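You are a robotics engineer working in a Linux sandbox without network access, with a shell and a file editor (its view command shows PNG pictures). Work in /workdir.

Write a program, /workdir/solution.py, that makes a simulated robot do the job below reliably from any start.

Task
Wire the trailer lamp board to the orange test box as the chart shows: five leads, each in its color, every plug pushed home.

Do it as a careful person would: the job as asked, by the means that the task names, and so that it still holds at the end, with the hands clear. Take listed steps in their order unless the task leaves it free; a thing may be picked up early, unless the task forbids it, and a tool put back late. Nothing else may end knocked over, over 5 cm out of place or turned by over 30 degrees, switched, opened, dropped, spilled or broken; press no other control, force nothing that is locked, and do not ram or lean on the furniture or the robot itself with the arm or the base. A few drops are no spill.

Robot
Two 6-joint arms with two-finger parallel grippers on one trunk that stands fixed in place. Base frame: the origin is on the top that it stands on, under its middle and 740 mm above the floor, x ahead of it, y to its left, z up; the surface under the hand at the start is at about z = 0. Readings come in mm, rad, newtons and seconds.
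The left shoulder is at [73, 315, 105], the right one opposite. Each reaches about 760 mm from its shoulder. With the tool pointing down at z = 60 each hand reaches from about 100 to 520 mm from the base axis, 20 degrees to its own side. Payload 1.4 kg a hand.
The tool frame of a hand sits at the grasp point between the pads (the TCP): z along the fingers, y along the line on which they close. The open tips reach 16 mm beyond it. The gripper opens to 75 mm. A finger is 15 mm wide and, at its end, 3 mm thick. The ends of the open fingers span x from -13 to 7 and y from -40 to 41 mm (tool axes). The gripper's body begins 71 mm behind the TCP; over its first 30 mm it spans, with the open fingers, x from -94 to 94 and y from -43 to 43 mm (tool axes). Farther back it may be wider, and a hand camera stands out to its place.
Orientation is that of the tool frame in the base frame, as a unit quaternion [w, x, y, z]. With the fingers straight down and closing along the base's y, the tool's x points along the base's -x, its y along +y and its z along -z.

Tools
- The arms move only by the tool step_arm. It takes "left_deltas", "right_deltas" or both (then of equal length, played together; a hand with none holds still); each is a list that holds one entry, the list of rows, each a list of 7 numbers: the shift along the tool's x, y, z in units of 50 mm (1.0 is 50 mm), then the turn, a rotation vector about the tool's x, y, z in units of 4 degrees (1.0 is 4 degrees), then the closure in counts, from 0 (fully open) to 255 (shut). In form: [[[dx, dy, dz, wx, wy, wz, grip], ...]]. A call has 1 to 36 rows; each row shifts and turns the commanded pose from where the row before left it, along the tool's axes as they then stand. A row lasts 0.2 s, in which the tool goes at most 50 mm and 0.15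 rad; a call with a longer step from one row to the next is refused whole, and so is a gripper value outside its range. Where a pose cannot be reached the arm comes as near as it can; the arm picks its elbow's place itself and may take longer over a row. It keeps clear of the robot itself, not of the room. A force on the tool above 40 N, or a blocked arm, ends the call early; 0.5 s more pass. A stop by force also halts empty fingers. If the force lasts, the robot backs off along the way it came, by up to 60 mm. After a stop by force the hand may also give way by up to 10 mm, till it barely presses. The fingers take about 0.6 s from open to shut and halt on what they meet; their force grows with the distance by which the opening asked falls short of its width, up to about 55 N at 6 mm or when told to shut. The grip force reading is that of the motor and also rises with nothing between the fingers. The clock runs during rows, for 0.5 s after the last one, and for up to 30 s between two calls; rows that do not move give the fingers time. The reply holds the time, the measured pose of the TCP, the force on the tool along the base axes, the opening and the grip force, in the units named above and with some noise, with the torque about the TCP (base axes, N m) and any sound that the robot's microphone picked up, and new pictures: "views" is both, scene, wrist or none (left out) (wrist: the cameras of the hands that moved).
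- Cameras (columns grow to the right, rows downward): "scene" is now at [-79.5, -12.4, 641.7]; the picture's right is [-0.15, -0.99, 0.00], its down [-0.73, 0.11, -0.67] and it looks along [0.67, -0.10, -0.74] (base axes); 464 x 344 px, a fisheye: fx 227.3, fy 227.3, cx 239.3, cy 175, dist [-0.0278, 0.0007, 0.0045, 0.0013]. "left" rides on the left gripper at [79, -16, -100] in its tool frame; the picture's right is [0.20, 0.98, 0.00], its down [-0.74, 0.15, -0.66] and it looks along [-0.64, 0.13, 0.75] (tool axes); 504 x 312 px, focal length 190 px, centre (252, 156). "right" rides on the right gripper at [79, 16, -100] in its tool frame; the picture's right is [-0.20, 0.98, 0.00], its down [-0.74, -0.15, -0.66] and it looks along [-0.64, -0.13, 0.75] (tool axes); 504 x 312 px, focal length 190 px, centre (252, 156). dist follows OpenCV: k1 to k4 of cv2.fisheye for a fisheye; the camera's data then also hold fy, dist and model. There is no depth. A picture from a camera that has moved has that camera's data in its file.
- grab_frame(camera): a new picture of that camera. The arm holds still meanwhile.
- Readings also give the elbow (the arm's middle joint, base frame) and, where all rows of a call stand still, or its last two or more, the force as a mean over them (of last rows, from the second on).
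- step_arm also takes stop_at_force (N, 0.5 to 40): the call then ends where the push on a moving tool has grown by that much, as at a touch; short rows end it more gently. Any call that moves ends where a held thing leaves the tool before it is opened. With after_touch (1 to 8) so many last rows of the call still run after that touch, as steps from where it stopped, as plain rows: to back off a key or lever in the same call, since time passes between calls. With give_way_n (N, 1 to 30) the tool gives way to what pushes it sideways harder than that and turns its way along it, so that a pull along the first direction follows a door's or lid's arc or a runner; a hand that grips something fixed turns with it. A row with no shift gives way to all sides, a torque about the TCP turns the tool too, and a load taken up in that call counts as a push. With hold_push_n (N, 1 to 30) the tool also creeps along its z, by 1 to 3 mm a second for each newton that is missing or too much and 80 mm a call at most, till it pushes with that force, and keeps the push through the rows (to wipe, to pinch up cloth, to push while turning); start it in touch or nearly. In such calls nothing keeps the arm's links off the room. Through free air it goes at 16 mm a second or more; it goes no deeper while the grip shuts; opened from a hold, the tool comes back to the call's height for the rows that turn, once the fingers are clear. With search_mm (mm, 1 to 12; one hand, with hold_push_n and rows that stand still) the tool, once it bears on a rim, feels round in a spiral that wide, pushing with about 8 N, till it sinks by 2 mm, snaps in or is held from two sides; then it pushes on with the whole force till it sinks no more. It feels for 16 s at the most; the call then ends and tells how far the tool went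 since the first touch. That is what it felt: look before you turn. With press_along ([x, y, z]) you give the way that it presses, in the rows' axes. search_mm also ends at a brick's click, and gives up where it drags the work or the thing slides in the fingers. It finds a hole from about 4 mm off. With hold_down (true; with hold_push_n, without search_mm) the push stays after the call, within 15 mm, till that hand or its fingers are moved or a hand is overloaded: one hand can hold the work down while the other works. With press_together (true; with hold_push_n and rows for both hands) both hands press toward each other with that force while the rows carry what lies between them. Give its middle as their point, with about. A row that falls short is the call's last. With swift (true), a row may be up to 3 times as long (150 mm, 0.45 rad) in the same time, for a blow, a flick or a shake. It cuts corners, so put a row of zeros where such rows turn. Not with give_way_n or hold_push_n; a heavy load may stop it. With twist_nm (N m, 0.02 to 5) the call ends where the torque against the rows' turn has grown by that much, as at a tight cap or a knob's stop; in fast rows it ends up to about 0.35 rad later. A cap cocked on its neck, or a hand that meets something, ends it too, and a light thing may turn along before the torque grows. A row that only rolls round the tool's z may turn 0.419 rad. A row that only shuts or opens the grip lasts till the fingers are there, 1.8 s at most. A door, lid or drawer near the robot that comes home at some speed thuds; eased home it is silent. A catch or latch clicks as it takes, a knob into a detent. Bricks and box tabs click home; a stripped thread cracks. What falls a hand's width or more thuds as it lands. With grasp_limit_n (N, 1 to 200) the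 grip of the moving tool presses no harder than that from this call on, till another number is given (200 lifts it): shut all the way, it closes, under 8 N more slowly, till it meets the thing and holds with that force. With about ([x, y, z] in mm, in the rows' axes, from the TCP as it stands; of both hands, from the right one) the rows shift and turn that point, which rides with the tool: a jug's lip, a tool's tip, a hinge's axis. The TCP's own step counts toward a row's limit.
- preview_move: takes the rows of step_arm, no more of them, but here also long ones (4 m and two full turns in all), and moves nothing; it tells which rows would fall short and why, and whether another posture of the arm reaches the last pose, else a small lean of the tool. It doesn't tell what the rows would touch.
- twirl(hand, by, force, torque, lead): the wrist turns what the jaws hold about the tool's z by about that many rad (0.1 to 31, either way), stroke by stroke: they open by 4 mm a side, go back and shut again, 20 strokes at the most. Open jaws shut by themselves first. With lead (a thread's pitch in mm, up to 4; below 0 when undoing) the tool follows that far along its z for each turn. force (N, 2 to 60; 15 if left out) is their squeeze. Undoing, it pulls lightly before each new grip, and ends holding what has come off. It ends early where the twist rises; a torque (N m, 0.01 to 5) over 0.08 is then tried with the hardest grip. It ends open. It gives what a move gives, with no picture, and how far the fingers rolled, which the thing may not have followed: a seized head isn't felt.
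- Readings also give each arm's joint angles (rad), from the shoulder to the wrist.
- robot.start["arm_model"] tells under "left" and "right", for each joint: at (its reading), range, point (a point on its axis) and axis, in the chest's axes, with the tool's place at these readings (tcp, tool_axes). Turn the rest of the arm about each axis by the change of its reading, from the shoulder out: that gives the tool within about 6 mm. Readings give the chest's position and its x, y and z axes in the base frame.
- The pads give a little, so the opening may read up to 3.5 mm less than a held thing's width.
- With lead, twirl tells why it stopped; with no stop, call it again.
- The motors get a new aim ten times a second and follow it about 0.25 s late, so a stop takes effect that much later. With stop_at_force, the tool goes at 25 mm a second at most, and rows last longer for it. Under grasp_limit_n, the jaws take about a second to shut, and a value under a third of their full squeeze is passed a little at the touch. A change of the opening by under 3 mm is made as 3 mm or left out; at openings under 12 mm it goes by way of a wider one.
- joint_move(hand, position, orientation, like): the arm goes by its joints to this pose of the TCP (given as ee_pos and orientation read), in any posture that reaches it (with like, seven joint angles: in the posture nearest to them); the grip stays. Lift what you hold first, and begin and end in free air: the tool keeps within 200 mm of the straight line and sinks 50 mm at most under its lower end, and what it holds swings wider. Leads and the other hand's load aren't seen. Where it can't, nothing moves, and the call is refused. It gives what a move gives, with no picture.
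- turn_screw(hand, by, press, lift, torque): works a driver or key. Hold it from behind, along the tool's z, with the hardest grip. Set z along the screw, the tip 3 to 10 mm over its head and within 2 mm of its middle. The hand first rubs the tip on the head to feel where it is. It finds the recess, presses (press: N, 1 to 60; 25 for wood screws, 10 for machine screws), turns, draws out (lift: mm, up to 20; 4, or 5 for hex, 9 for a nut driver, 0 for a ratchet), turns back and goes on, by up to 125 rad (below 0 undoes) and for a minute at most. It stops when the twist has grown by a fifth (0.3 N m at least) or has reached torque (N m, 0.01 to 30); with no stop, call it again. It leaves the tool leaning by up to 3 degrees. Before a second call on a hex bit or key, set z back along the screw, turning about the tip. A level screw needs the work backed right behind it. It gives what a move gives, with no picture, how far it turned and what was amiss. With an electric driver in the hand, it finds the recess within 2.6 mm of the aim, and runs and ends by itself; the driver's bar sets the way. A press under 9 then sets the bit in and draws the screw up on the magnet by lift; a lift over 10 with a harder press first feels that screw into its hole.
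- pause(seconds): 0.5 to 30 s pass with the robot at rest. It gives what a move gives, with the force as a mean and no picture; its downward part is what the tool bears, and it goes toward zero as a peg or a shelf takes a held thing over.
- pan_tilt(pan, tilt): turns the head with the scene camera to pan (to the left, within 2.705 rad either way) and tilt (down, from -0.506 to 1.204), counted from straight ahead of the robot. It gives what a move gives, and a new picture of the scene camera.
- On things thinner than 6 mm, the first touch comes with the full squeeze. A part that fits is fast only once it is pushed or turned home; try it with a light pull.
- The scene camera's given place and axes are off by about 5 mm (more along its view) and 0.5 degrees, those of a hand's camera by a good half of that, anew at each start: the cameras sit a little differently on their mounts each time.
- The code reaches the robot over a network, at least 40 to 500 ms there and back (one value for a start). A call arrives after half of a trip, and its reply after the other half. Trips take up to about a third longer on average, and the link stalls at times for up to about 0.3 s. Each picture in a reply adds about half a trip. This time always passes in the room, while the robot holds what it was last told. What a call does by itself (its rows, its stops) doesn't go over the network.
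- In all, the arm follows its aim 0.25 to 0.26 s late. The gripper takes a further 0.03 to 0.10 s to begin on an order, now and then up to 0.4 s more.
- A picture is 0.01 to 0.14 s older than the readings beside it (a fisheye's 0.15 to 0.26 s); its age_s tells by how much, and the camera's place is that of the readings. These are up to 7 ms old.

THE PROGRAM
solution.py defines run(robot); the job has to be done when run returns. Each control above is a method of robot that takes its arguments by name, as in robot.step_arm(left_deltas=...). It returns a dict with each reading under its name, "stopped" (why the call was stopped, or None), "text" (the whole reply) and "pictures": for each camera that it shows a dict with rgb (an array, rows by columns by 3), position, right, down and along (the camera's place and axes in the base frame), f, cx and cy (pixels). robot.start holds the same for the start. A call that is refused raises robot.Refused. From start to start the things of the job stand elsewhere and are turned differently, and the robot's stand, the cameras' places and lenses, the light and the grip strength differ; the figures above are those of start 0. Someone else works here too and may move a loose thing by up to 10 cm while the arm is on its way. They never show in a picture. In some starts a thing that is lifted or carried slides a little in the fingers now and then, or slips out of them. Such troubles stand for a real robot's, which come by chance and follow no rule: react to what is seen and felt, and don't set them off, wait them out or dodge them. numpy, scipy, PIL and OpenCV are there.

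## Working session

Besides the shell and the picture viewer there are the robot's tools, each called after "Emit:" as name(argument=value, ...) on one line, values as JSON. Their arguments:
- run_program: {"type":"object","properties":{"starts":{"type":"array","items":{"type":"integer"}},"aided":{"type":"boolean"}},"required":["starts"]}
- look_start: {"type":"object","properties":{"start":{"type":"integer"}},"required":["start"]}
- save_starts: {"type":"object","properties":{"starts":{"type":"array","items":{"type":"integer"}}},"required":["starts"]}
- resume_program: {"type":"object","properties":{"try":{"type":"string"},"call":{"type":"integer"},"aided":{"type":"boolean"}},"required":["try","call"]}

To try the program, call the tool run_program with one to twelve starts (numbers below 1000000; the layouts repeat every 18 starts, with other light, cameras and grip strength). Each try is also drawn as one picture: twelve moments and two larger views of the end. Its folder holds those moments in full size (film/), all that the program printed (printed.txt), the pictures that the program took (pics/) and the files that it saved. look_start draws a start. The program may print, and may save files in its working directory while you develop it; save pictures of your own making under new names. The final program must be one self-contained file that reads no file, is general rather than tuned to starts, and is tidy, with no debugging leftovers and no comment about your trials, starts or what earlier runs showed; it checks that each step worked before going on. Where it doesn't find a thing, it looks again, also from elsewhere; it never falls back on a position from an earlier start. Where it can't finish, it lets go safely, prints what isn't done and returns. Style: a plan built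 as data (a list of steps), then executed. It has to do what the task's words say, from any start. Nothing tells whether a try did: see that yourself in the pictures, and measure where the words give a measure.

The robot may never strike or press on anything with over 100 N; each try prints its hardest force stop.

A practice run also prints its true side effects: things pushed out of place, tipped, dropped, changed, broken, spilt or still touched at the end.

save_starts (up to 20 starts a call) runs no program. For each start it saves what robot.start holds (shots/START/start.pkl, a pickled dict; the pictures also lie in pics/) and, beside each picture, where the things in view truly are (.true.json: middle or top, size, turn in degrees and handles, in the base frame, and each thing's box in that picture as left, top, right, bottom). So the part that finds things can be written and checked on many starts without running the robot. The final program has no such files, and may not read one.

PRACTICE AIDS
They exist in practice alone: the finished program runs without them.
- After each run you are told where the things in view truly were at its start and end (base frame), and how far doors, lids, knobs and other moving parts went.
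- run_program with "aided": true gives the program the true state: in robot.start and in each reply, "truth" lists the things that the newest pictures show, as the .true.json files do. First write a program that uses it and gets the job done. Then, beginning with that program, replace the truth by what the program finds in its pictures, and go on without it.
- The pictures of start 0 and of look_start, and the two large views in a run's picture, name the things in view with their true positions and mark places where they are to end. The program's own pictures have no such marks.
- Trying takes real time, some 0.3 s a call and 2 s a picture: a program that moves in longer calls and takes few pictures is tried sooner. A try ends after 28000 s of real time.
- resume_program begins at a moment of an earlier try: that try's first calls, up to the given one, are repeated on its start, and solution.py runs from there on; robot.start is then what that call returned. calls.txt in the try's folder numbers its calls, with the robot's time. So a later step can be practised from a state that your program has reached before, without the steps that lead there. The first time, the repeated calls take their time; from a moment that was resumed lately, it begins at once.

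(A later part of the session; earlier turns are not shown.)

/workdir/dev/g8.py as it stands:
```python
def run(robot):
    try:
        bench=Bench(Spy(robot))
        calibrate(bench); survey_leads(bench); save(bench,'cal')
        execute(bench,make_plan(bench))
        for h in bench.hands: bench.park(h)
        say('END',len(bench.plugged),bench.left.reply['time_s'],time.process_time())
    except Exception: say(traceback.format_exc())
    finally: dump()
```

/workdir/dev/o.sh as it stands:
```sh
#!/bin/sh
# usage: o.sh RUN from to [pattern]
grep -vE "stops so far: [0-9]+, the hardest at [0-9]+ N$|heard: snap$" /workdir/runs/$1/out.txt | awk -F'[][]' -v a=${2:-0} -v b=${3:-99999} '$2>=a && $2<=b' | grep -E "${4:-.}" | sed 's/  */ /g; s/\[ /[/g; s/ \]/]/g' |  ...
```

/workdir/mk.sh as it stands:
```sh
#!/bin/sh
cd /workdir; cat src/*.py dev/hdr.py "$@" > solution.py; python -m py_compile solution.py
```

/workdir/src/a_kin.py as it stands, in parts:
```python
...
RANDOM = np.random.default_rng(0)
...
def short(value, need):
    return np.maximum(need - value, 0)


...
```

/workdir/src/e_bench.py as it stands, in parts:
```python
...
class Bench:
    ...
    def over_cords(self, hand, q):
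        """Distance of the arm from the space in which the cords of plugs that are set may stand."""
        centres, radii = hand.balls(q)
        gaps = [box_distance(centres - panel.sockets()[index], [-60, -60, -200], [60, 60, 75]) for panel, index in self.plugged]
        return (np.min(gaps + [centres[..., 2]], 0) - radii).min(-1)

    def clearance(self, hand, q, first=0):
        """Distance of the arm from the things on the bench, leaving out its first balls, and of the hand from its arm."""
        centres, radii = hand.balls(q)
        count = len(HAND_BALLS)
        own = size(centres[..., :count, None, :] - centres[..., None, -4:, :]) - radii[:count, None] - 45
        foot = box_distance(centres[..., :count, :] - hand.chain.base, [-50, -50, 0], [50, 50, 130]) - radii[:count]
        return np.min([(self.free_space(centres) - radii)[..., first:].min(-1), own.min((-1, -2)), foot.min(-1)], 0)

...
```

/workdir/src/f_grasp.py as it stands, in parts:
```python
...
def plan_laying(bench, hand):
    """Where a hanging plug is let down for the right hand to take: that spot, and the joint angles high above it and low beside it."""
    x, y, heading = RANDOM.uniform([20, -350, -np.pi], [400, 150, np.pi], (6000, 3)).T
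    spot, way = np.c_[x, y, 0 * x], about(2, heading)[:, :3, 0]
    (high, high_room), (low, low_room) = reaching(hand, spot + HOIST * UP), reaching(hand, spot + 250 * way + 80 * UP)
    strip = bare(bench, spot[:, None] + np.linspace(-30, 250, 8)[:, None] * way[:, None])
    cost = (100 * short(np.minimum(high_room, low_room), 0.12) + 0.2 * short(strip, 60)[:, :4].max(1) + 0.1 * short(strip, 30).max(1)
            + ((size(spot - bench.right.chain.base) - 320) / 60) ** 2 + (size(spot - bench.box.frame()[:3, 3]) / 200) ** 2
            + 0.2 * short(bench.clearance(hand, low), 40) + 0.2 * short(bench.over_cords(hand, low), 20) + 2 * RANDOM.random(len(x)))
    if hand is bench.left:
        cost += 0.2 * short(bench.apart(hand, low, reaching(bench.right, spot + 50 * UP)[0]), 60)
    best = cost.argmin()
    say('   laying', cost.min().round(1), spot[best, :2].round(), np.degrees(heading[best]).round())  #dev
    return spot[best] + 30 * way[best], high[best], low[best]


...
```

```bash
cd /workdir && python - <<'E'
def sub(f,a,b,n=1):
    s=open(f).read(); assert a in s,(f,a); open(f,'w').write(s.replace(a,b,n))
sub('src/f_grasp.py','''            + 0.2 * short(bench.clearance(hand, low), 40) + 0.2 * short(bench.over_cords(hand, low), 20) + 2 * RANDOM.random(len(x)))''','''            + 0.2 * (short(bench.clearance(hand, low), 40) + short(bench.clearance(hand, high), 70) + short(bench.over_cords(hand, low), 20))
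            + 2 * RANDOM.random(len(x)))''')
E
./mk.sh dev/g8.py
```

```text
(no output)
```

Emit:
run_program(starts=[0,1,2,3,4,5], aided=true)

```text
start 0: the program ran to its end; ended at 2297 s after 958 calls; force stops 1, the hardest at 40 N; side effects: none; picture: runs/024_start0/film.png
truly, at the start (base frame, mm): white test lead middle [333.0, 497.0, 2.0]; white bullet plug middle [206.0, 479.0, 7.0], turned 106.0 degrees; white bullet plug middle [215.0, 448.0, 7.0], turned 106.0 degrees; brown test lead middle [335.0, -290.0, 6.0]; brown bullet plug middle [213.0, -320.0, 7.0], turned 109.0 degrees; brown bullet plug middle [223.0, -350.0, 7.0], turned 109.0 degrees; yellow test lead middle [420.0, 562.0, 2.0]; yellow bullet plug middle [293.0, 551.0, 7.0], turned 101.0 degrees; yellow bullet plug middle [299.0, 521.0, 7.0], turned 109.0 degrees; green test lead middle [486.0, -372.0, 2.0]; green bullet plug middle [382.0, -298.0, 7.0], turned 62.0 degrees; green bullet plug middle [367.0, -326.0, 6.0], turned 62.0 degrees; blue test lead middle [537.0, 323.0, 2.0]; trailer lamp board middle [368.0, 38.0, 46.0], turned -89.0 degrees; wiring chart middle [545.0, 32.0, 133.0], turned -90.0 degrees; five way test box middle [220.0, 40.0, 24.0], turned -90.0 degrees
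truly, at the end (base frame, mm): white test lead middle [274.0, 25.0, 75.0]; white bullet plug middle [349.0, 38.0, 51.0], turned -7.0 degrees; brown test lead middle [328.0, 67.0, 77.0]; brown bullet plug middle [351.0, -32.0, 51.0], turned -80.0 degrees; brown bullet plug middle [232.0, 90.0, 60.0], turned 119.0 degrees; yellow test lead middle [339.0, 73.0, 98.0]; yellow bullet plug middle [232.0, 40.0, 60.0], turned 10.0 degrees; yellow bullet plug middle [347.0, 188.0, 51.0], turned 110.0 degrees; green test lead middle [310.0, -45.0, 73.0]; green bullet plug middle [352.0, -112.0, 51.0], turned 168.0 degrees; blue test lead middle [272.0, 13.0, 94.0]; blue bullet plug middle [348.0, 108.0, 51.0], turned -103.0 degrees; five way test box middle [220.0, 40.0, 24.0], turned -90.0 degrees
brown lead: the right arm was stopped: out of reach
brown lead: the right arm was stopped: out of reach
green lead: no green plug is seen where it can be taken
green lead: no green plug is seen where it can be taken
white lead: the left arm was stopped: out of reach
white lead: no white plug is seen where it can be taken
yellow lead: no yellow plug is seen where it can be taken
yellow lead: the right arm was stopped: out of reach
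yellow lead: no yellow plug is seen where it can be taken
blue lead: the left arm was stopped: stopped in row 7 (left hand): the force on the tool passed its limit at 40 N (the readings are from after the stop); the commanded pose is now the measured one

start 1: the program ran to its end; ended at 2226 s after 875 calls; force stops 1, the hardest at 40 N; side effects: none; picture: runs/024_start1/film.png
truly, at the start (base frame, mm): white test lead middle [458.0, 668.0, 4.0]; white bullet plug middle [332.0, 703.0, 6.0], turned 80.0 degrees; white bullet plug middle [333.0, 668.0, 6.0], turned 81.0 degrees; brown test lead middle [631.0, -245.0, 2.0]; brown bullet plug middle [506.0, -221.0, 6.0], turned 86.0 degrees; brown bullet plug middle [504.0, -253.0, 7.0], turned 86.0 degrees; yellow test lead middle [495.0, 654.0, 5.0]; yellow bullet plug middle [369.0, 632.0, 6.0], turned 105.0 degrees; yellow bullet plug middle [379.0, 603.0, 6.0], turned 104.0 degrees; green test lead middle [449.0, -296.0, 2.0]; green bullet plug middle [324.0, -330.0, 7.0], turned 125.0 degrees; green bullet plug middle [342.0, -356.0, 7.0], turned 125.0 degrees; blue test lead middle [586.0, 607.0, 2.0]; blue bullet plug middle [470.0, 552.0, 7.0], turned 123.0 degrees; blue bullet plug middle [488.0, 525.0, 7.0], turned 123.0 degrees; trailer lamp board middle [415.0, 142.0, 46.0], turned -89.0 degrees
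truly, at the end (base frame, mm): white test lead middle [333.0, 146.0, 103.0]; white bullet plug middle [396.0, 147.0, 51.0], turned 103.0 degrees; brown test lead middle [331.0, 110.0, 102.0]; brown bullet plug middle [282.0, 190.0, 60.0], turned 158.0 degrees; brown bullet plug middle [398.0, 77.0, 51.0], turned 48.0 degrees; yellow test lead middle [361.0, 169.0, 95.0]; yellow bullet plug middle [282.0, 140.0, 60.0], turned 16.0 degrees; yellow bullet plug middle [394.0, 296.0, 51.0], turned -166.0 degrees; green test lead middle [390.0, 64.0, 69.0]; green bullet plug middle [399.0, -4.0, 51.0], turned 164.0 degrees; blue test lead middle [387.0, 107.0, 71.0]; blue bullet plug middle [395.0, 216.0, 51.0], turned 154.0 degrees; five way test box middle [270.0, 140.0, 24.0], turned -90.0 degrees; trailer lamp board middle [414.0, 147.0, 46.0], turned -89.0 degrees
green lead: the left arm was stopped: out of reach
white lead: no white plug is seen where it can be taken
white lead: no white plug is seen where it can be taken
blue lead: no blue plug is seen where it can be taken
blue lead: the right hand missed the blue plug

start 2: the program ran to its end; ended at 2043 s after 946 calls; force stops 0; side effects: none; picture: runs/024_start2/film.png
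truly, at the start (base frame, mm): white test lead middle [404.0, 593.0, 2.0]; brown test lead middle [454.0, -202.0, 2.0]; brown bullet plug middle [337.0, -151.0, 7.0], turned 73.0 degrees; brown bullet plug middle [328.0, -181.0, 6.0], turned 73.0 degrees; yellow test lead middle [486.0, 670.0, 2.0]; green test lead middle [403.0, -335.0, 2.0]; green bullet plug middle [282.0, -293.0, 7.0], turned 78.0 degrees; green bullet plug middle [276.0, -324.0, 6.0], turned 78.0 degrees; blue test lead middle [510.0, 419.0, 2.0]; blue bullet plug middle [401.0, 487.0, 7.0], turned 65.0 degrees; blue bullet plug middle [388.0, 458.0, 7.0], turned 65.0 degrees; trailer lamp board middle [410.0, 140.0, 46.0], turned -90.0 degrees; five way test box middle [257.0, 140.0, 24.0], turned -90.0 degrees; wiring chart middle [610.0, 138.0, 133.0], turned -90.0 degrees
truly, at the end (base frame, mm): white test lead middle [336.0, 153.0, 64.0]; white bullet plug middle [392.0, 140.0, 51.0], turned 79.0 degrees; brown test lead middle [308.0, 82.0, 80.0]; brown bullet plug middle [392.0, 70.0, 51.0], turned -22.0 degrees; yellow test lead middle [354.0, 177.0, 81.0]; yellow bullet plug middle [392.0, 290.0, 51.0], turned 137.0 degrees; green test lead middle [331.0, 14.0, 51.0]; green bullet plug middle [392.0, -10.0, 51.0], turned 158.0 degrees; blue test lead middle [361.0, 135.0, 91.0]; blue bullet plug middle [392.0, 210.0, 51.0], turned -108.0 degrees; five way test box middle [257.0, 140.0, 24.0], turned -90.0 degrees; trailer lamp board middle [410.0, 140.0, 46.0], turned -90.0 degrees
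white lead: the right arm was stopped: out of reach
yellow lead: no yellow plug is seen where it can be taken
yellow lead: the right arm was stopped: out of reach
blue lead: no blue plug is seen where it can be taken
blue lead: the right arm was stopped: out of reach

start 3: the program ran to its end; ended at 325 s after 129 calls; force stops 0; side effects: none; picture: runs/024_start3/film.png
truly, at the start (base frame, mm): white test lead middle [407.0, 621.0, 2.0]; white bullet plug middle [288.0, 574.0, 6.0], turned 119.0 degrees; white bullet plug middle [304.0, 546.0, 7.0], turned 119.0 degrees; brown test lead middle [608.0, -166.0, 2.0]; brown bullet plug middle [506.0, -242.0, 7.0], turned 119.0 degrees; yellow test lead middle [478.0, 419.0, 2.0]; yellow bullet plug middle [355.0, 454.0, 7.0], turned 67.0 degrees; green test lead middle [579.0, -403.0, -17.0]; green bullet plug middle [482.0, -328.0, 7.0], turned 57.0 degrees; green bullet plug middle [464.0, -356.0, 7.0], turned 57.0 degrees; blue test lead middle [507.0, 522.0, 2.0]; blue bullet plug middle [386.0, 563.0, 7.0], turned 78.0 degrees; trailer lamp board middle [410.0, 140.0, 46.0], turned -90.0 degrees
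truly, at the end (base frame, mm): white test lead middle [179.0, -57.0, 9.0]; white bullet plug middle [86.0, 38.0, 7.0], turned -12.0 degrees; white bullet plug middle [111.0, -196.0, 7.0], turned 144.0 degrees; brown test lead middle [608.0, -166.0, 2.0]; yellow test lead middle [478.0, 419.0, 2.0]; green test lead middle [579.0, -403.0, -17.0]; green bullet plug middle [464.0, -356.0, 7.0], turned 57.0 degrees; blue test lead middle [507.0, 522.0, 2.0]; five way test box middle [265.0, 144.0, 24.0], turned -89.0 degrees; trailer lamp board middle [410.0, 140.0, 46.0], turned -90.0 degrees
solution.py:249: RuntimeWarning: invalid value encountered in log
  logs = np.log(np.asarray(rgb, np.float32) + 4)
white lead: no white plug is seen where it can be taken
white lead: no white plug is seen where it can be taken

start 4: the program ran to its end; ended at 2163 s after 983 calls; force stops 1, the hardest at 40 N; side effects: none; picture: runs/024_start4/film.png
truly, at the start (base frame, mm): white test lead middle [383.0, 563.0, 5.0]; white bullet plug middle [257.0, 571.0, 7.0], turned 99.0 degrees; white bullet plug middle [262.0, 539.0, 7.0], turned 99.0 degrees; brown test lead middle [433.0, -321.0, 2.0]; brown bullet plug middle [320.0, -262.0, 7.0], turned 70.0 degrees; brown bullet plug middle [309.0, -292.0, 6.0], turned 70.0 degrees; yellow test lead middle [496.0, 588.0, 2.0]; yellow bullet plug middle [368.0, 583.0, 7.0], turned 100.0 degrees; green test lead middle [558.0, -238.0, 2.0]; green bullet plug middle [430.0, -231.0, 7.0], turned 94.0 degrees; green bullet plug middle [433.0, -263.0, 7.0], turned 94.0 degrees; blue bullet plug middle [471.0, 383.0, 7.0], turned 114.0 degrees; wiring chart middle [581.0, 54.0, 133.0], turned -90.0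 degrees; trailer lamp board middle [410.0, 90.0, 46.0], turned -90.0 degrees; five way test box middle [270.0, 90.0, 24.0], turned -90.0 degrees
truly, at the end (base frame, mm): white test lead middle [332.0, 84.0, 87.0]; white bullet plug middle [392.0, 90.0, 51.0], turned 118.0 degrees; brown test lead middle [376.0, 101.0, 71.0]; brown bullet plug middle [282.0, 140.0, 60.0], turned 141.0 degrees; brown bullet plug middle [392.0, 20.0, 51.0], turned 107.0 degrees; yellow test lead middle [354.0, 126.0, 70.0]; yellow bullet plug middle [282.0, 90.0, 60.0], turned 62.0 degrees; yellow bullet plug middle [392.0, 240.0, 51.0], turned 101.0 degrees; green test lead middle [363.0, -10.0, 81.0]; green bullet plug middle [392.0, -60.0, 52.0], turned 74.0 degrees; blue test lead middle [309.0, 69.0, 90.0]; blue bullet plug middle [392.0, 160.0, 52.0], turned 146.0 degrees; five way test box middle [270.0, 90.0, 24.0], turned -90.0 degrees; trailer lamp board middle [410.0, 90.0, 46.0], turned -90.0 degrees
white lead: the left arm was stopped: stopped in row 10 (left hand): the force on the tool passed its limit at 40 N (the readings are from after the stop); the commanded pose is now the measured one
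yellow lead: the yellow plug is no longer where it was seen
yellow lead: no yellow plug is seen where it can be taken
yellow lead: no yellow plug is seen where it can be taken
blue lead: no blue plug is seen where it can be taken
blue lead: no blue plug is seen where it can be taken
blue lead: the left arm was stopped: out of reach
blue lead: the left arm was stopped: out of reach

start 5: the program ran to its end; ended at 3105 s after 1241 calls; force stops 0; side effects: none; picture: runs/024_start5/film.png
truly, at the start (base frame, mm): white test lead middle [310.0, 738.0, 2.0]; white bullet plug middle [199.0, 802.0, 7.0], turned 67.0 degrees; white bullet plug middle [187.0, 772.0, 7.0], turned 67.0 degrees; brown test lead middle [519.0, -140.0, 2.0]; brown bullet plug middle [405.0, -81.0, 6.0], turned 70.0 degrees; brown bullet plug middle [394.0, -111.0, 7.0], turned 70.0 degrees; yellow test lead middle [382.0, 603.0, 5.0]; yellow bullet plug middle [256.0, 591.0, 7.0], turned 100.0 degrees; green test lead middle [407.0, -41.0, 2.0]; blue test lead middle [498.0, 719.0, 2.0]; blue bullet plug middle [408.0, 629.0, 7.0], turned 128.0 degrees; trailer lamp board middle [360.0, 240.0, 46.0], turned -90.0 degrees; wiring chart middle [540.0, 264.0, 133.0], turned -88.0 degrees; five way test box middle [220.0, 240.0, 24.0], turned -90.0 degrees; clevis end middle [681.0, -601.0, 203.0], turned -54.0 degrees
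truly, at the end (base frame, mm): white test lead middle [237.0, 310.0, 67.0]; white bullet plug middle [342.0, 240.0, 51.0], turned -73.0 degrees; brown test lead middle [258.0, 252.0, 74.0]; brown bullet plug middle [342.0, 170.0, 51.0], turned -57.0 degrees; yellow test lead middle [322.0, 313.0, 70.0]; green test lead middle [319.0, 173.0, 66.0]; blue test lead middle [252.0, 384.0, 87.0]; blue bullet plug middle [208.0, 393.0, 55.0], turned -23.0 degrees; blue bullet plug middle [267.0, 252.0, 63.0], turned -109.0 degrees; five way test box middle [226.0, 344.0, 24.0], turned -73.0 degrees; trailer lamp board middle [360.0, 240.0, 46.0], turned -90.0 degrees; wiring chart middle [540.0, 264.0, 133.0], turned -88.0 degrees
white lead: the right arm was stopped: out of reach
blue lead: no blue plug is seen where it can be taken
blue lead: the blue plug doesn't go home in the lamp board
blue lead: the blue plug doesn't go home in the lamp board
blue lead: no blue plug is seen where it can be taken
blue lead: the left hand missed the blue plug
blue lead: no blue plug is seen where it can be taken
blue lead: the left hand missed the blue plug
blue lead: no blue plug is seen where it can be taken
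blue lead: the left hand missed the blue plug
blue lead: no blue plug is seen where it can be taken
blue lead: the left hand missed the blue plug
blue lead: no blue plug is seen where it can be taken
blue lead: the left hand missed the blue plug
```

```bash
cd /workdir; for s in 0 1 2 3 4 5; do echo == $s; W=130 dev/o.sh 024_start$s 0 99999 "TROUBLE|END|Traceback" | head -14; done; ls -la --time-style=full-iso runs/024_start*/out.txt | cut -c30-
```

```text
== 0
[76] TROUBLE the right arm was stopped: out of reach
[93] TROUBLE the right arm was stopped: out of reach
[278] TROUBLE no green plug is seen where it can be taken
[296] TROUBLE no green plug is seen where it can be taken
[419] TROUBLE the left arm was stopped: out of reach
[437] TROUBLE no white plug is seen where it can be taken
[607] TROUBLE no yellow plug is seen where it can be taken
[666] TROUBLE the right arm was stopped: out of reach
[684] TROUBLE no yellow plug is seen where it can be taken
[888] TROUBLE the left arm was stopped: stopped in row 7 (left hand): the force on the tool passed its limit at 40 N (the readings
[958] END 10 2297.3 214.488785093
== 1
[110] TROUBLE the left arm was stopped: out of reach
[357] TROUBLE no white plug is seen where it can be taken
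[417] TROUBLE no white plug is seen where it can be taken
[681] TROUBLE no blue plug is seen where it can be taken
[731] TROUBLE the right hand missed the blue plug
[875] END 10 2225.6 199.142358054
== 2
[398] TROUBLE the right arm was stopped: out of reach
[551] TROUBLE no yellow plug is seen where it can be taken
[617] TROUBLE the right arm was stopped: out of reach
[760] TROUBLE no blue plug is seen where it can be taken
[822] TROUBLE the right arm was stopped: out of reach
[946] END 10 2043.2 185.925844302
== 3
[92] TROUBLE no white plug is seen where it can be taken
[111] TROUBLE no white plug is seen where it can be taken
[129] Traceback (most recent call last):
== 4
[460] TROUBLE the left arm was stopped: stopped in row 10 (left hand): the force on the tool passed its limit at 40 N (the reading
[563] TROUBLE the yellow plug is no longer where it was seen
[583] TROUBLE no yellow plug is seen where it can be taken
[601] TROUBLE no yellow plug is seen where it can be taken
[774] TROUBLE no blue plug is seen where it can be taken
[792] TROUBLE no blue plug is seen where it can be taken
[825] TROUBLE the left arm was stopped: out of reach
[830] TROUBLE the left arm was stopped: out of reach
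[979] END 10 2163.0 191.973481461
== 5
[385] TROUBLE the right arm was stopped: out of reach
[702] TROUBLE no blue plug is seen where it can be taken
[987] TROUBLE the blue plug doesn't go home in the lamp board
[1065] TROUBLE the blue plug doesn't go home in the lamp board
[1083] TROUBLE no blue plug is seen where it can be taken
[1100] TROUBLE the left hand missed the blue plug
[1115] TROUBLE no blue plug is seen where it can be taken
[1135] TROUBLE the left hand missed the blue plug
[1149] TROUBLE no blue plug is seen where it can be taken
[1169] TROUBLE the left hand missed the blue plug
[1184] TROUBLE no blue plug is seen where it can be taken
[1200] TROUBLE the left hand missed the blue plug
[1214] TROUBLE no blue plug is seen where it can be taken
[1233] TROUBLE the left hand missed the blue plug
4 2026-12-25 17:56:11.575796733 +0000 runs/024_start0/out.txt
8 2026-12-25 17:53:02.119805241 +0000 runs/024_start1/out.txt
2 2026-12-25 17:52:03.012128373 +0000 runs/024_start2/out.txt
3 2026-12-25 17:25:34.171879249 +0000 runs/024_start3/out.txt
9 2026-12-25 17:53:54.751802878 +0000 runs/024_start4/out.txt
2 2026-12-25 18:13:35.907749833 +0000 runs/024_start5/out.txt
```

```bash
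cd /workdir && ls && wc -l src/*.py dev/*.py && cat dev/o.sh mk.sh
```

```text
__pycache__
dev
mk.sh
old
pics
runs
shots
solution.py
src
start0
truth.py
   140 src/a_kin.py
    88 src/b_pic.py
   140 src/c_plug.py
   154 src/d_hand.py
   281 src/e_bench.py
   189 src/f_grasp.py
   406 src/g_work.py
    57 src/h_run.py
    18 dev/a0.py
    75 dev/base.py
    42 dev/cal1.py
    60 dev/cal2.py
    27 dev/cal3.py
    25 dev/cal4.py
    63 dev/cal5.py
    24 dev/e1.py
    19 dev/e2.py
    14 dev/e3.py
    24 dev/e4.py
    19 dev/e5.py
    40 dev/e6.py
    34 dev/f1.py
    14 dev/f2.py
     6 dev/g1.py
    16 dev/g2.py
    13 dev/g3.py
    22 dev/g4.py
    15 dev/g5.py
    22 dev/g6.py
    25 dev/g7.py
     9 dev/g8.py
    44 dev/hdr.py
    21 dev/ins.py
    26 dev/ins2.py
    28 dev/ins3.py
    13 dev/ins4.py
    40 dev/kin.py
    40 dev/lib.py
    17 dev/mont.py
    13 dev/notes.py
     8 dev/pk.py
     8 dev/pz.py
    19 dev/t1.py
    16 dev/t2.py
    20 dev/t3.py
    14 dev/t4.py
    17 dev/t5.py
  2425 total
#!/bin/sh
# usage: o.sh RUN from to [pattern]
grep -vE "stops so far: [0-9]+, the hardest at [0-9]+ N$|heard: snap$" /workdir/runs/$1/out.txt | awk -F'[][]' -v a=${2:-0} -v b=${3:-99999} '$2>=a && $2<=b' | grep -E "${4:-.}" | sed 's/  */ /g; s/\[ /[/g; s/ \]/]/g' | cut -c1-${W:-170}
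#!/bin/sh
cd /workdir; cat src/*.py dev/hdr.py "$@" > solution.py; python -m py_compile solution.py
```

```bash
cd /workdir && cat src/a_kin.py src/b_pic.py src/c_plug.py
```

```text
from contextlib import suppress
from itertools import permutations, product

import cv2
import numpy as np
from scipy.optimize import least_squares, linear_sum_assignment
from scipy.spatial.transform import Rotation

rad, inv = np.radians, np.linalg.inv
UP = np.array([0.0, 0.0, 1.0])
RANDOM = np.random.default_rng(0)


class Trouble(Exception):
    """A step did not work out."""


# ---------------------------------------------------------------- geometry

def unit(v):
    v = np.asarray(v, float)
    return v / size(v)[..., None]


def pose(position=(0, 0, 0), turn=(0, 0, 0)):
    """A 4x4 pose, or a stack of them, from positions and rotation vectors."""
    position, turn = np.broadcast_arrays(np.asarray(position, float), np.asarray(turn, float))
    T = np.zeros(position.shape[:-1] + (4, 4))
    T[..., :3, :3] = Rotation.from_rotvec(turn.reshape(-1, 3).copy()).as_matrix().reshape(position.shape + (3,))
    T[..., :3, 3] = position
    T[..., 3, 3] = 1
    return T


def about(axis, angle):
    """A turn about the x (0), y (1) or z (2) axis."""
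    return pose(turn=np.multiply.outer(angle, np.eye(3)[axis]))


def frame(position, x, y, z):
    return pose(position, Rotation.from_matrix(np.stack([x, y, z], -1)).as_rotvec())


def turn_of(T):
    return Rotation.from_matrix(T[..., :3, :3]).as_rotvec()


def apply(T, points):
    """Points given in the frame T, in the frame that T is given in."""
    points = np.asarray(points, float)
    moved = np.atleast_2d(points) @ np.swapaxes(T[..., :3, :3], -1, -2) + T[..., None, :3, 3]
    return moved if points.ndim > 1 else moved[..., 0, :]


def size(v):
    return np.linalg.norm(v, axis=-1)


def short(value, need):
    return np.maximum(need - value, 0)


def raised(T, height):
    return pose([0, 0, height]) @ T


def backed(T, distance):
    return T @ pose([0, 0, -distance])


def box_distance(points, low, high):
    beyond = np.maximum(np.asarray(low) - points, points - np.asarray(high))
    return size(np.maximum(beyond, 0)) + np.minimum(beyond.max(-1), 0)


def maximise(score, guess, spread, rounds=10, count=300):
    """Cross-entropy search; score takes a stack of candidates."""
    best, mean, shape = np.array(guess, float), np.array(guess, float), np.diag(np.square(spread))
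    for _ in range(rounds):
        tries = np.vstack([best, RANDOM.multivariate_normal(mean, shape, count)])
        scores = score(tries)
        elite = tries[np.argsort(-scores)[:count // 10]]
        best, shape, mean = elite[0], 0.15 * shape + np.cov(elite.T), elite.mean(0)
    return best, scores.max()


class Chain:
    """Closed-form kinematics of one arm: a yaw, three pitches, a wrist yaw and a roll."""

    JOINTS = [0, 1, 3, 4, 5, 6]

    def __init__(self, start, side):
        model, chest = start["arm_model"][side], np.array(start["chest position"])
        self.at = np.array(model["at"])[self.JOINTS]
        self.limits = np.array(model["range"])[self.JOINTS]
        self.points = np.array(model["point"])[self.JOINTS] + chest
        self.axes = unit(np.array(model["axis"])[self.JOINTS])
        self.rest = frame(model["tcp"] + chest, *model["tool_axes"])
        self.base = self.points[0] * [1, 1, 0]
        wrist = self.points[5] + self.axes[5] * ((self.points[4] - self.points[5]) @ self.axes[5])
        self.wrist = apply(inv(self.rest), wrist)
        outward = np.cross(self.axes[1], UP)
        plane = (np.vstack([self.points[1:4], wrist]) - self.base) @ np.array([UP, outward]).T @ [1, 1j]
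        self.shoulder, self.links = plane[0], np.abs(np.diff(plane))
        angles = self._angles(self.rest)[0]
        self.sense = np.sign(np.diag(self._angles(self.forward(self.at + 0.01 * np.eye(6)))[0] - angles))
        self.zero = self.at - self.sense * angles

    def shifts(self, q):
        """How each link has moved from its place in the arm model."""
        T, links = np.eye(4), []
        for angle, point, axis in zip(np.moveaxis(q - self.at, -1, 0), self.points, self.axes):
            T = T @ pose(point, np.multiply.outer(angle, axis)) @ pose(-point)
            links.append(T)
        return links

    def forward(self, q):
        return self.shifts(q)[-1] @ self.rest

    def _angles(self, T):
        wrist = apply(T, self.wrist) - self.base
        heading = np.arctan2(wrist[..., 1], wrist[..., 0])
        local = about(2, -heading) @ T
        pitch = np.pi - np.arctan2(local[..., 0, 2], -local[..., 2, 2])
        local = about(1, np.pi - pitch) @ local
        swing = np.arcsin(np.clip(local[..., 1, 2], -1, 1))
        roll = np.arctan2(-local[..., 0, 1], -local[..., 0, 0])
        upper, fore, hand = self.links
        span = wrist[..., 2] + 1j * np.hypot(wrist[..., 0], wrist[..., 1]) - self.shoulder - hand * np.exp(1j * pitch)
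        cosine = (np.abs(span) ** 2 - upper ** 2 - fore ** 2) / (2 * upper * fore)
        elbow = np.arccos(np.clip(cosine, -1, 1))
        lift = np.angle(span / (upper + fore * np.exp(1j * elbow)))
        return np.stack([-heading, lift, elbow, pitch - lift - elbow, swing, roll], -1), np.abs(cosine) < 1

    def inverse(self, T, offsets):
        """Joint readings for a tool pose, and their least distance from a limit (below 0: out of reach)."""
        angles, reached = self._angles(T)
        q = self.zero + self.sense * angles - offsets
        room = np.minimum(q - self.limits[:, 0], self.limits[:, 1] - q).min(-1)
        return q, np.where(reached, np.minimum(room, angles[..., 2] - 0.2), -1.0)

# ---------------------------------------------------------------- pictures

class Picture:
    """A hand camera's picture, with the joint readings and the camera's pose."""

    def __init__(self, data, camera, q=None):
        self.rgb, self.camera, self.q = data["rgb"], camera, q
        self.f, self.centre = data["f"], np.array([data["cx"], data["cy"]])

    def project(self, points, camera=None):
        local = apply(inv(self.camera if camera is None else camera), points)
        return local[..., :2] / np.maximum(local[..., 2:], 1) * self.f + self.centre

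    def on_level(self, pixels, height):
        """Where the lines of sight through these pixels meet a level plane."""
        rays = np.insert((pixels - self.centre) / self.f, 2, 1, -1) @ self.camera[:3, :3].T
        eye = self.camera[:3, 3]
        return eye + rays * (height - eye[2]) / np.minimum(rays[..., 2:], -1e-3)

    def holds(self, pixels, margin=2):
        return np.all((pixels > margin) & (pixels < 2 * self.centre - margin), -1)


def sample(image, pixels):
    """The image's values at an array of places, given as rows by columns by two."""
    return cv2.remap(image.astype(np.float32, copy=False), (pixels - 0.5).astype(np.float32), None, cv2.INTER_CUBIC,
                     borderMode=cv2.BORDER_REPLICATE)


def level_grid(height, low, high, step):
    x, y = np.meshgrid(np.arange(low[0], high[0], step), np.arange(low[1], high[1], step), indexing="ij")
    return np.stack([x, y, np.full(x.shape, height)], -1).astype(float)


def find_rings(picture, height, low, high):
    """Centres of the white rings round empty sockets, on a level plane between two corners."""
    step, half = 0.75, 15
    grid = level_grid(height, low, high, step)
    pixels = picture.project(grid)
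    grey = sample(picture.rgb.min(2), pixels)
    radius = step * np.hypot(*np.mgrid[-half:half + 1, -half:half + 1])
    ring = cv2.GaussianBlur(((radius > 2.2) & (radius < 7.6)).astype(np.float32), (0, 0), 1.3)
    match = np.pad(cv2.matchTemplate(grey, ring, cv2.TM_CCOEFF_NORMED), half)
    contrast = cv2.filter2D(grey, -1, (ring - ring.mean()) / ring.var() / ring.size)
    peaks = (match == cv2.dilate(match, np.ones((15, 15)))) & (match > 0.78) & (contrast > 50) & picture.holds(pixels, 10)
    rings = []
    for i, j in np.argwhere(peaks):
        lines = np.array([match[i - 1:i + 2, j], match[i, j - 1:j + 2]])
        rings.append(grid[i, j] + step * np.r_[(lines @ [1, 0, -1]) / (lines @ [2, -4, 2]), 0])
    return np.reshape(rings, (-1, 3))


def fit_ring(picture, centre):
    """A ring's centre near a guess and at its height, by the outer edge alone, and the share of that edge that shows."""
    angles = rad(np.arange(0, 360, 10))
    rim, grey = np.c_[np.cos(angles), np.sin(angles), 0 * angles], picture.rgb.min(2).astype(np.float32)

    def edge(shifts):
        inner, outer = [sample(grey, picture.project(centre + shifts[:, None] * [1, 1, 0] + radius * rim)) for radius in (6.6, 8.5)]
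        return inner - outer

    shift, _ = maximise(lambda shifts: np.sqrt(np.maximum(edge(shifts), 0)).mean(1), np.zeros(3), [3, 3, 1], rounds=9)
    return centre + shift * [1, 1, 0], np.mean(edge(shift[None]) > 30)


FINGER_OUTLINE = np.array([[7.3, 6.0, -5.7], [6.1, 2.7, 14.8], [6.1, 0.3, 15.1], [-5.7, 0.0, 15.3], [-18.7, 0.0, -0.7]])


def place_by_fingers(pictures, mount, opening):
    """The camera's pose on the hand, from the dark outline that the open fingers have in all pictures."""
    grey = np.percentile([p.rgb.max(2) for p in pictures], 75, axis=0).astype(np.float32)
    steps = np.linspace(0, 4, 41)
    outline = np.stack([np.interp(steps, range(5), column) for column in FINGER_OUTLINE.T], -1) + [0, opening / 2, 0]

    def contrast(shifts):
        total = -size(shifts) ** 2 / 50
        for side in (1, -1):
            pixels = pictures[0].project(outline * [1, side, 1], pose(shifts) @ mount)
            outward = side * unit(np.gradient(pixels, axis=1))[..., ::-1] * [-1, 1]
            total = total + np.mean([sample(grey, pixels + reach * outward) - sample(grey, pixels - reach * outward)
                                     for reach in (0.6, 1.5)], (0, 2))
        return total

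    shift, score = maximise(contrast, np.zeros(3), [4, 4, 4], rounds=12, count=500)
    if score < 40:
        raise Trouble("the fingers don't stand out in the pictures")
    return pose(shift) @ mount


# ---------------------------------------------------------------- plugs
# A plug's frame lies in the middle of the sleeve's front face, with z along the pin.

SLEEVE, RADIUS, PIN = 28.0, 6.5, 14.0
TAIL, CORD = np.array([0.0, 0.0, -38.0]), 330.0

# Log ratios red/green and blue/green against the bare table's, how far each may be off, the least brightness,
# and how sharply such a plug stands out from the table.
COLOURS = {
    "white": ((-0.19, 0.23), (0.09, 0.13), 110, 1.8),
    "brown": ((0.26, -0.02), (0.15, 0.20), 45, 0.85),
    "yellow": ((-0.02, -1.00), (0.14, 0.60), 70, 1.4),
    "green": ((-0.90, -0.30), (0.50, 0.40), 35, 1.15),
    "blue": ((-0.65, 0.88), (0.45, 0.45), 45, 1.3),
}


def chroma(rgb):
    logs = np.log(np.asarray(rgb, np.float32) + 4)
    return logs[..., [0, 2]] - logs[..., [1]]


def likeness(rgb, colour, table):
    """How much each pixel looks like a lead of this colour, from 0 to 1."""
    centre, spread, least, _ = COLOURS[colour]
    smooth = cv2.GaussianBlur(rgb.astype(np.float32), (0, 0), 0.6)
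    off = size((chroma(smooth) - table - centre) / spread)
    return (np.clip((smooth.max(2) - least) / 30 + 0.5, 0, 1) / (1 + off ** 4)).astype(np.float32)


def plug_edges():
    """Places on a plug's outline (along, across, toward the eye), their outward ways, weights and kinds."""
    edges = []
    for side in (1, -1):
        edges += [(along, side * RADIUS, 0, 0, side, 1.0, 0) for along in np.linspace(-25, -1.5, 10)]
        edges += [(along, side * radius, 0, 0, side, 0.5, 0) for along, radius in ((-32, 3.3), (-35, 2.9))]
        edges += [(0, side * RADIUS * np.sin(a), RADIUS * np.cos(a), 1, 0, 1.0, 1) for a in (0.3, 0.55, 0.8, 1.05)]
        edges += [(-SLEEVE, side * 6.2 * np.sin(a), 6.2 * np.cos(a), -1, 0, 1.0, 2) for a in (0.85, 1.1)]
        edges += [(along, side * 1.9, 0, 0, side, 0.8, 3) for along in (4, 6.5, 9, 11.5)]
    edges.append((PIN, 0, 0, 1, 0, 2.5, 3))
    return np.array(edges)


EDGES = plug_edges()


class PlugSight:
    """Scores poses of a plug of one colour against a picture."""

    def __init__(self, picture, colour, table):
        self.picture, self.contrast = picture, COLOURS[colour][3]
        rgb = picture.rgb.astype(np.float32)
        self.like = likeness(rgb, colour, table)
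        metal = np.clip((rgb[..., 2] - 0.85 * np.exp(table[1] - table[0]) * rgb[..., 0] - 15) / 30, 0, 1)
        self.rgb, self.kinds = rgb, np.dstack([self.like, cv2.GaussianBlur(metal.astype(np.float32), (0, 0), 0.6)])

    def score(self, plugs, blur=1.0):
        along, across, toward, out_along, out_across, weight, kind = EDGES.T
        local = inv(self.picture.camera) @ plugs
        front, axis = local[:, None, :3, 3], local[:, None, :3, 2]
        side = unit(np.cross(axis, front))
        facing = np.sign(-(axis * front).sum(-1))
        toward = toward * np.where(kind == 2, facing, 1)
        points = front + along[:, None] * axis + across[:, None] * side + toward[..., None] * np.cross(axis, side)
        outward = out_along[:, None] * axis + out_across[:, None] * side
        pixels = self.picture.project(points, np.eye(4))
        way = self.picture.project(points + outward, np.eye(4)) - pixels
        scale = size(way)[..., None] + 1e-6
        way = blur * way / scale
        step = size(sample(self.rgb, pixels + 0.8 * way) - sample(self.rgb, pixels - 0.8 * way))
        depth = np.where(kind[:, None] == 3, np.minimum(1.5 * scale / blur, 2.0), np.minimum(3.5 * scale / blur, 2.0))
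        inner, outer = sample(self.kinds, pixels - depth * way), sample(self.kinds, pixels + 2.0 * way)
        inner, outer = [np.where(kind == 3, values[..., 1], values[..., 0]) for values in (inner, outer)]
        belongs = inner * (1 - np.where(kind == 1, 0.3, 0.9) * outer) * self.picture.holds(pixels)
        return (belongs * (0.3 + np.log1p(step / 20)) / 1.5) @ weight / weight.sum() / self.contrast

    def patch(self, plugs, along, across):
        """The likeness on a grid that lies along each plug and faces the camera."""
        local = inv(self.picture.camera) @ plugs
        front, axis = local[:, None, :3, 3], local[:, None, :3, 2]
        grid = np.array(list(product(along, across)))
        pixels = self.picture.project(front + grid[:, :1] * axis + grid[:, 1:] * unit(np.cross(axis, front)), np.eye(4))
        return (sample(self.like, pixels) * self.picture.holds(pixels)).reshape(-1, len(along), len(across))

    def credit(self, plugs):
        """How much each looks like a whole plug: solid, wider than its tail, with a cord behind it and none in front."""
        solid = self.patch(plugs, np.linspace(-24, -7, 6), (-3.5, 0, 3.5)).mean((1, 2))
        beside = self.patch(plugs, np.linspace(-36, 6, 8), (-11, 11)).mean((1, 2))
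        cord = self.patch(plugs, (-34, -39, -44, -49), np.linspace(-6, 6, 7)).max(2).mean(1)
        ahead = self.patch(plugs, (19, 22, 25, 28), np.linspace(-5, 5, 7)).max(2).mean(1)
        return np.clip(solid, 0, 1) ** 2 * (1 - beside) * (0.6 + 0.4 * cord) * (1 - 0.5 * ahead)

    def lying(self, height=RADIUS):
        """All plugs that lie level at a height, each with its score, the best first."""
        picture = self.picture
        thick = cv2.distanceTransform((self.like > 0.4).astype(np.uint8), cv2.DIST_L2, 5)
        rows, columns = np.nonzero((thick == cv2.dilate(thick, np.ones((5, 5)))) & (thick > 1.9))
        points = picture.on_level(np.c_[columns, rows] + 0.5, height)
        radii = thick[rows, columns] * apply(inv(picture.camera), points)[:, 2] / picture.f
        heading, slide, shift = np.reshape(np.meshgrid(rad(np.arange(0, 360, 8)), np.arange(4, 25, 3), (-2, 0, 2)), (3, -1))
        ways = about(2, heading) @ about(1, np.pi / 2) @ pose(np.c_[0 * slide, shift, slide])
        found, tried, kept = [], [], []
        for point in points[(radii > 3.3) & (radii < 13) & (size(points - picture.camera[:3, 3]) < 380)]:
            if any(size(point - other) < 9 for other in tried):
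                continue
            tried.append(point)
            starts = pose(point) @ ways
            scores = self.score(starts, 2.0) * self.credit(starts)
            if scores.max() > 0.17:
                plug, score = fit_plug([self], starts[scores.argmax()], (0, 2, 3, 0.12, 0, 0), pull=0.002)
                found.append((score * self.credit(plug[None])[0], plug))
        for score, plug in sorted(found, key=lambda item: -item[0]):
            if score > 0.27 and not any(overlap(plug, other) for _, other in kept):
                kept.append((score, plug))
        return kept


def fit_plug(sights, guess, spread, pull=0.01):
    """The plug's pose that suits some pictures best; spread: shifts along and turns about the guess's x, y and z."""
    def poses(x):
        return guess @ pose(x[:, :3] * spread[:3], x[:, 3:] * spread[3:])

    def score(x, blur):
        return np.mean([sight.score(poses(x), blur) for sight in sights], 0)

    x = np.zeros(6)
    for blur, width in ((2.0, 1.0), (1.0, 0.25)):
        x, _ = maximise(lambda x: score(x, blur) - pull * size(x) ** 2, x, [width] * 6, rounds=7)
    return poses(x[None])[0], score(x[None], 1.0)[0]


def middle(plug):
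    return apply(plug, [0, 0, -SLEEVE / 2])


def overlap(plug, other):
    body = [[0, 0, -6], [0, 0, -14], [0, 0, -22]]
    return size(apply(plug, body)[:, None] - apply(other, body)).min() < 9.5
```

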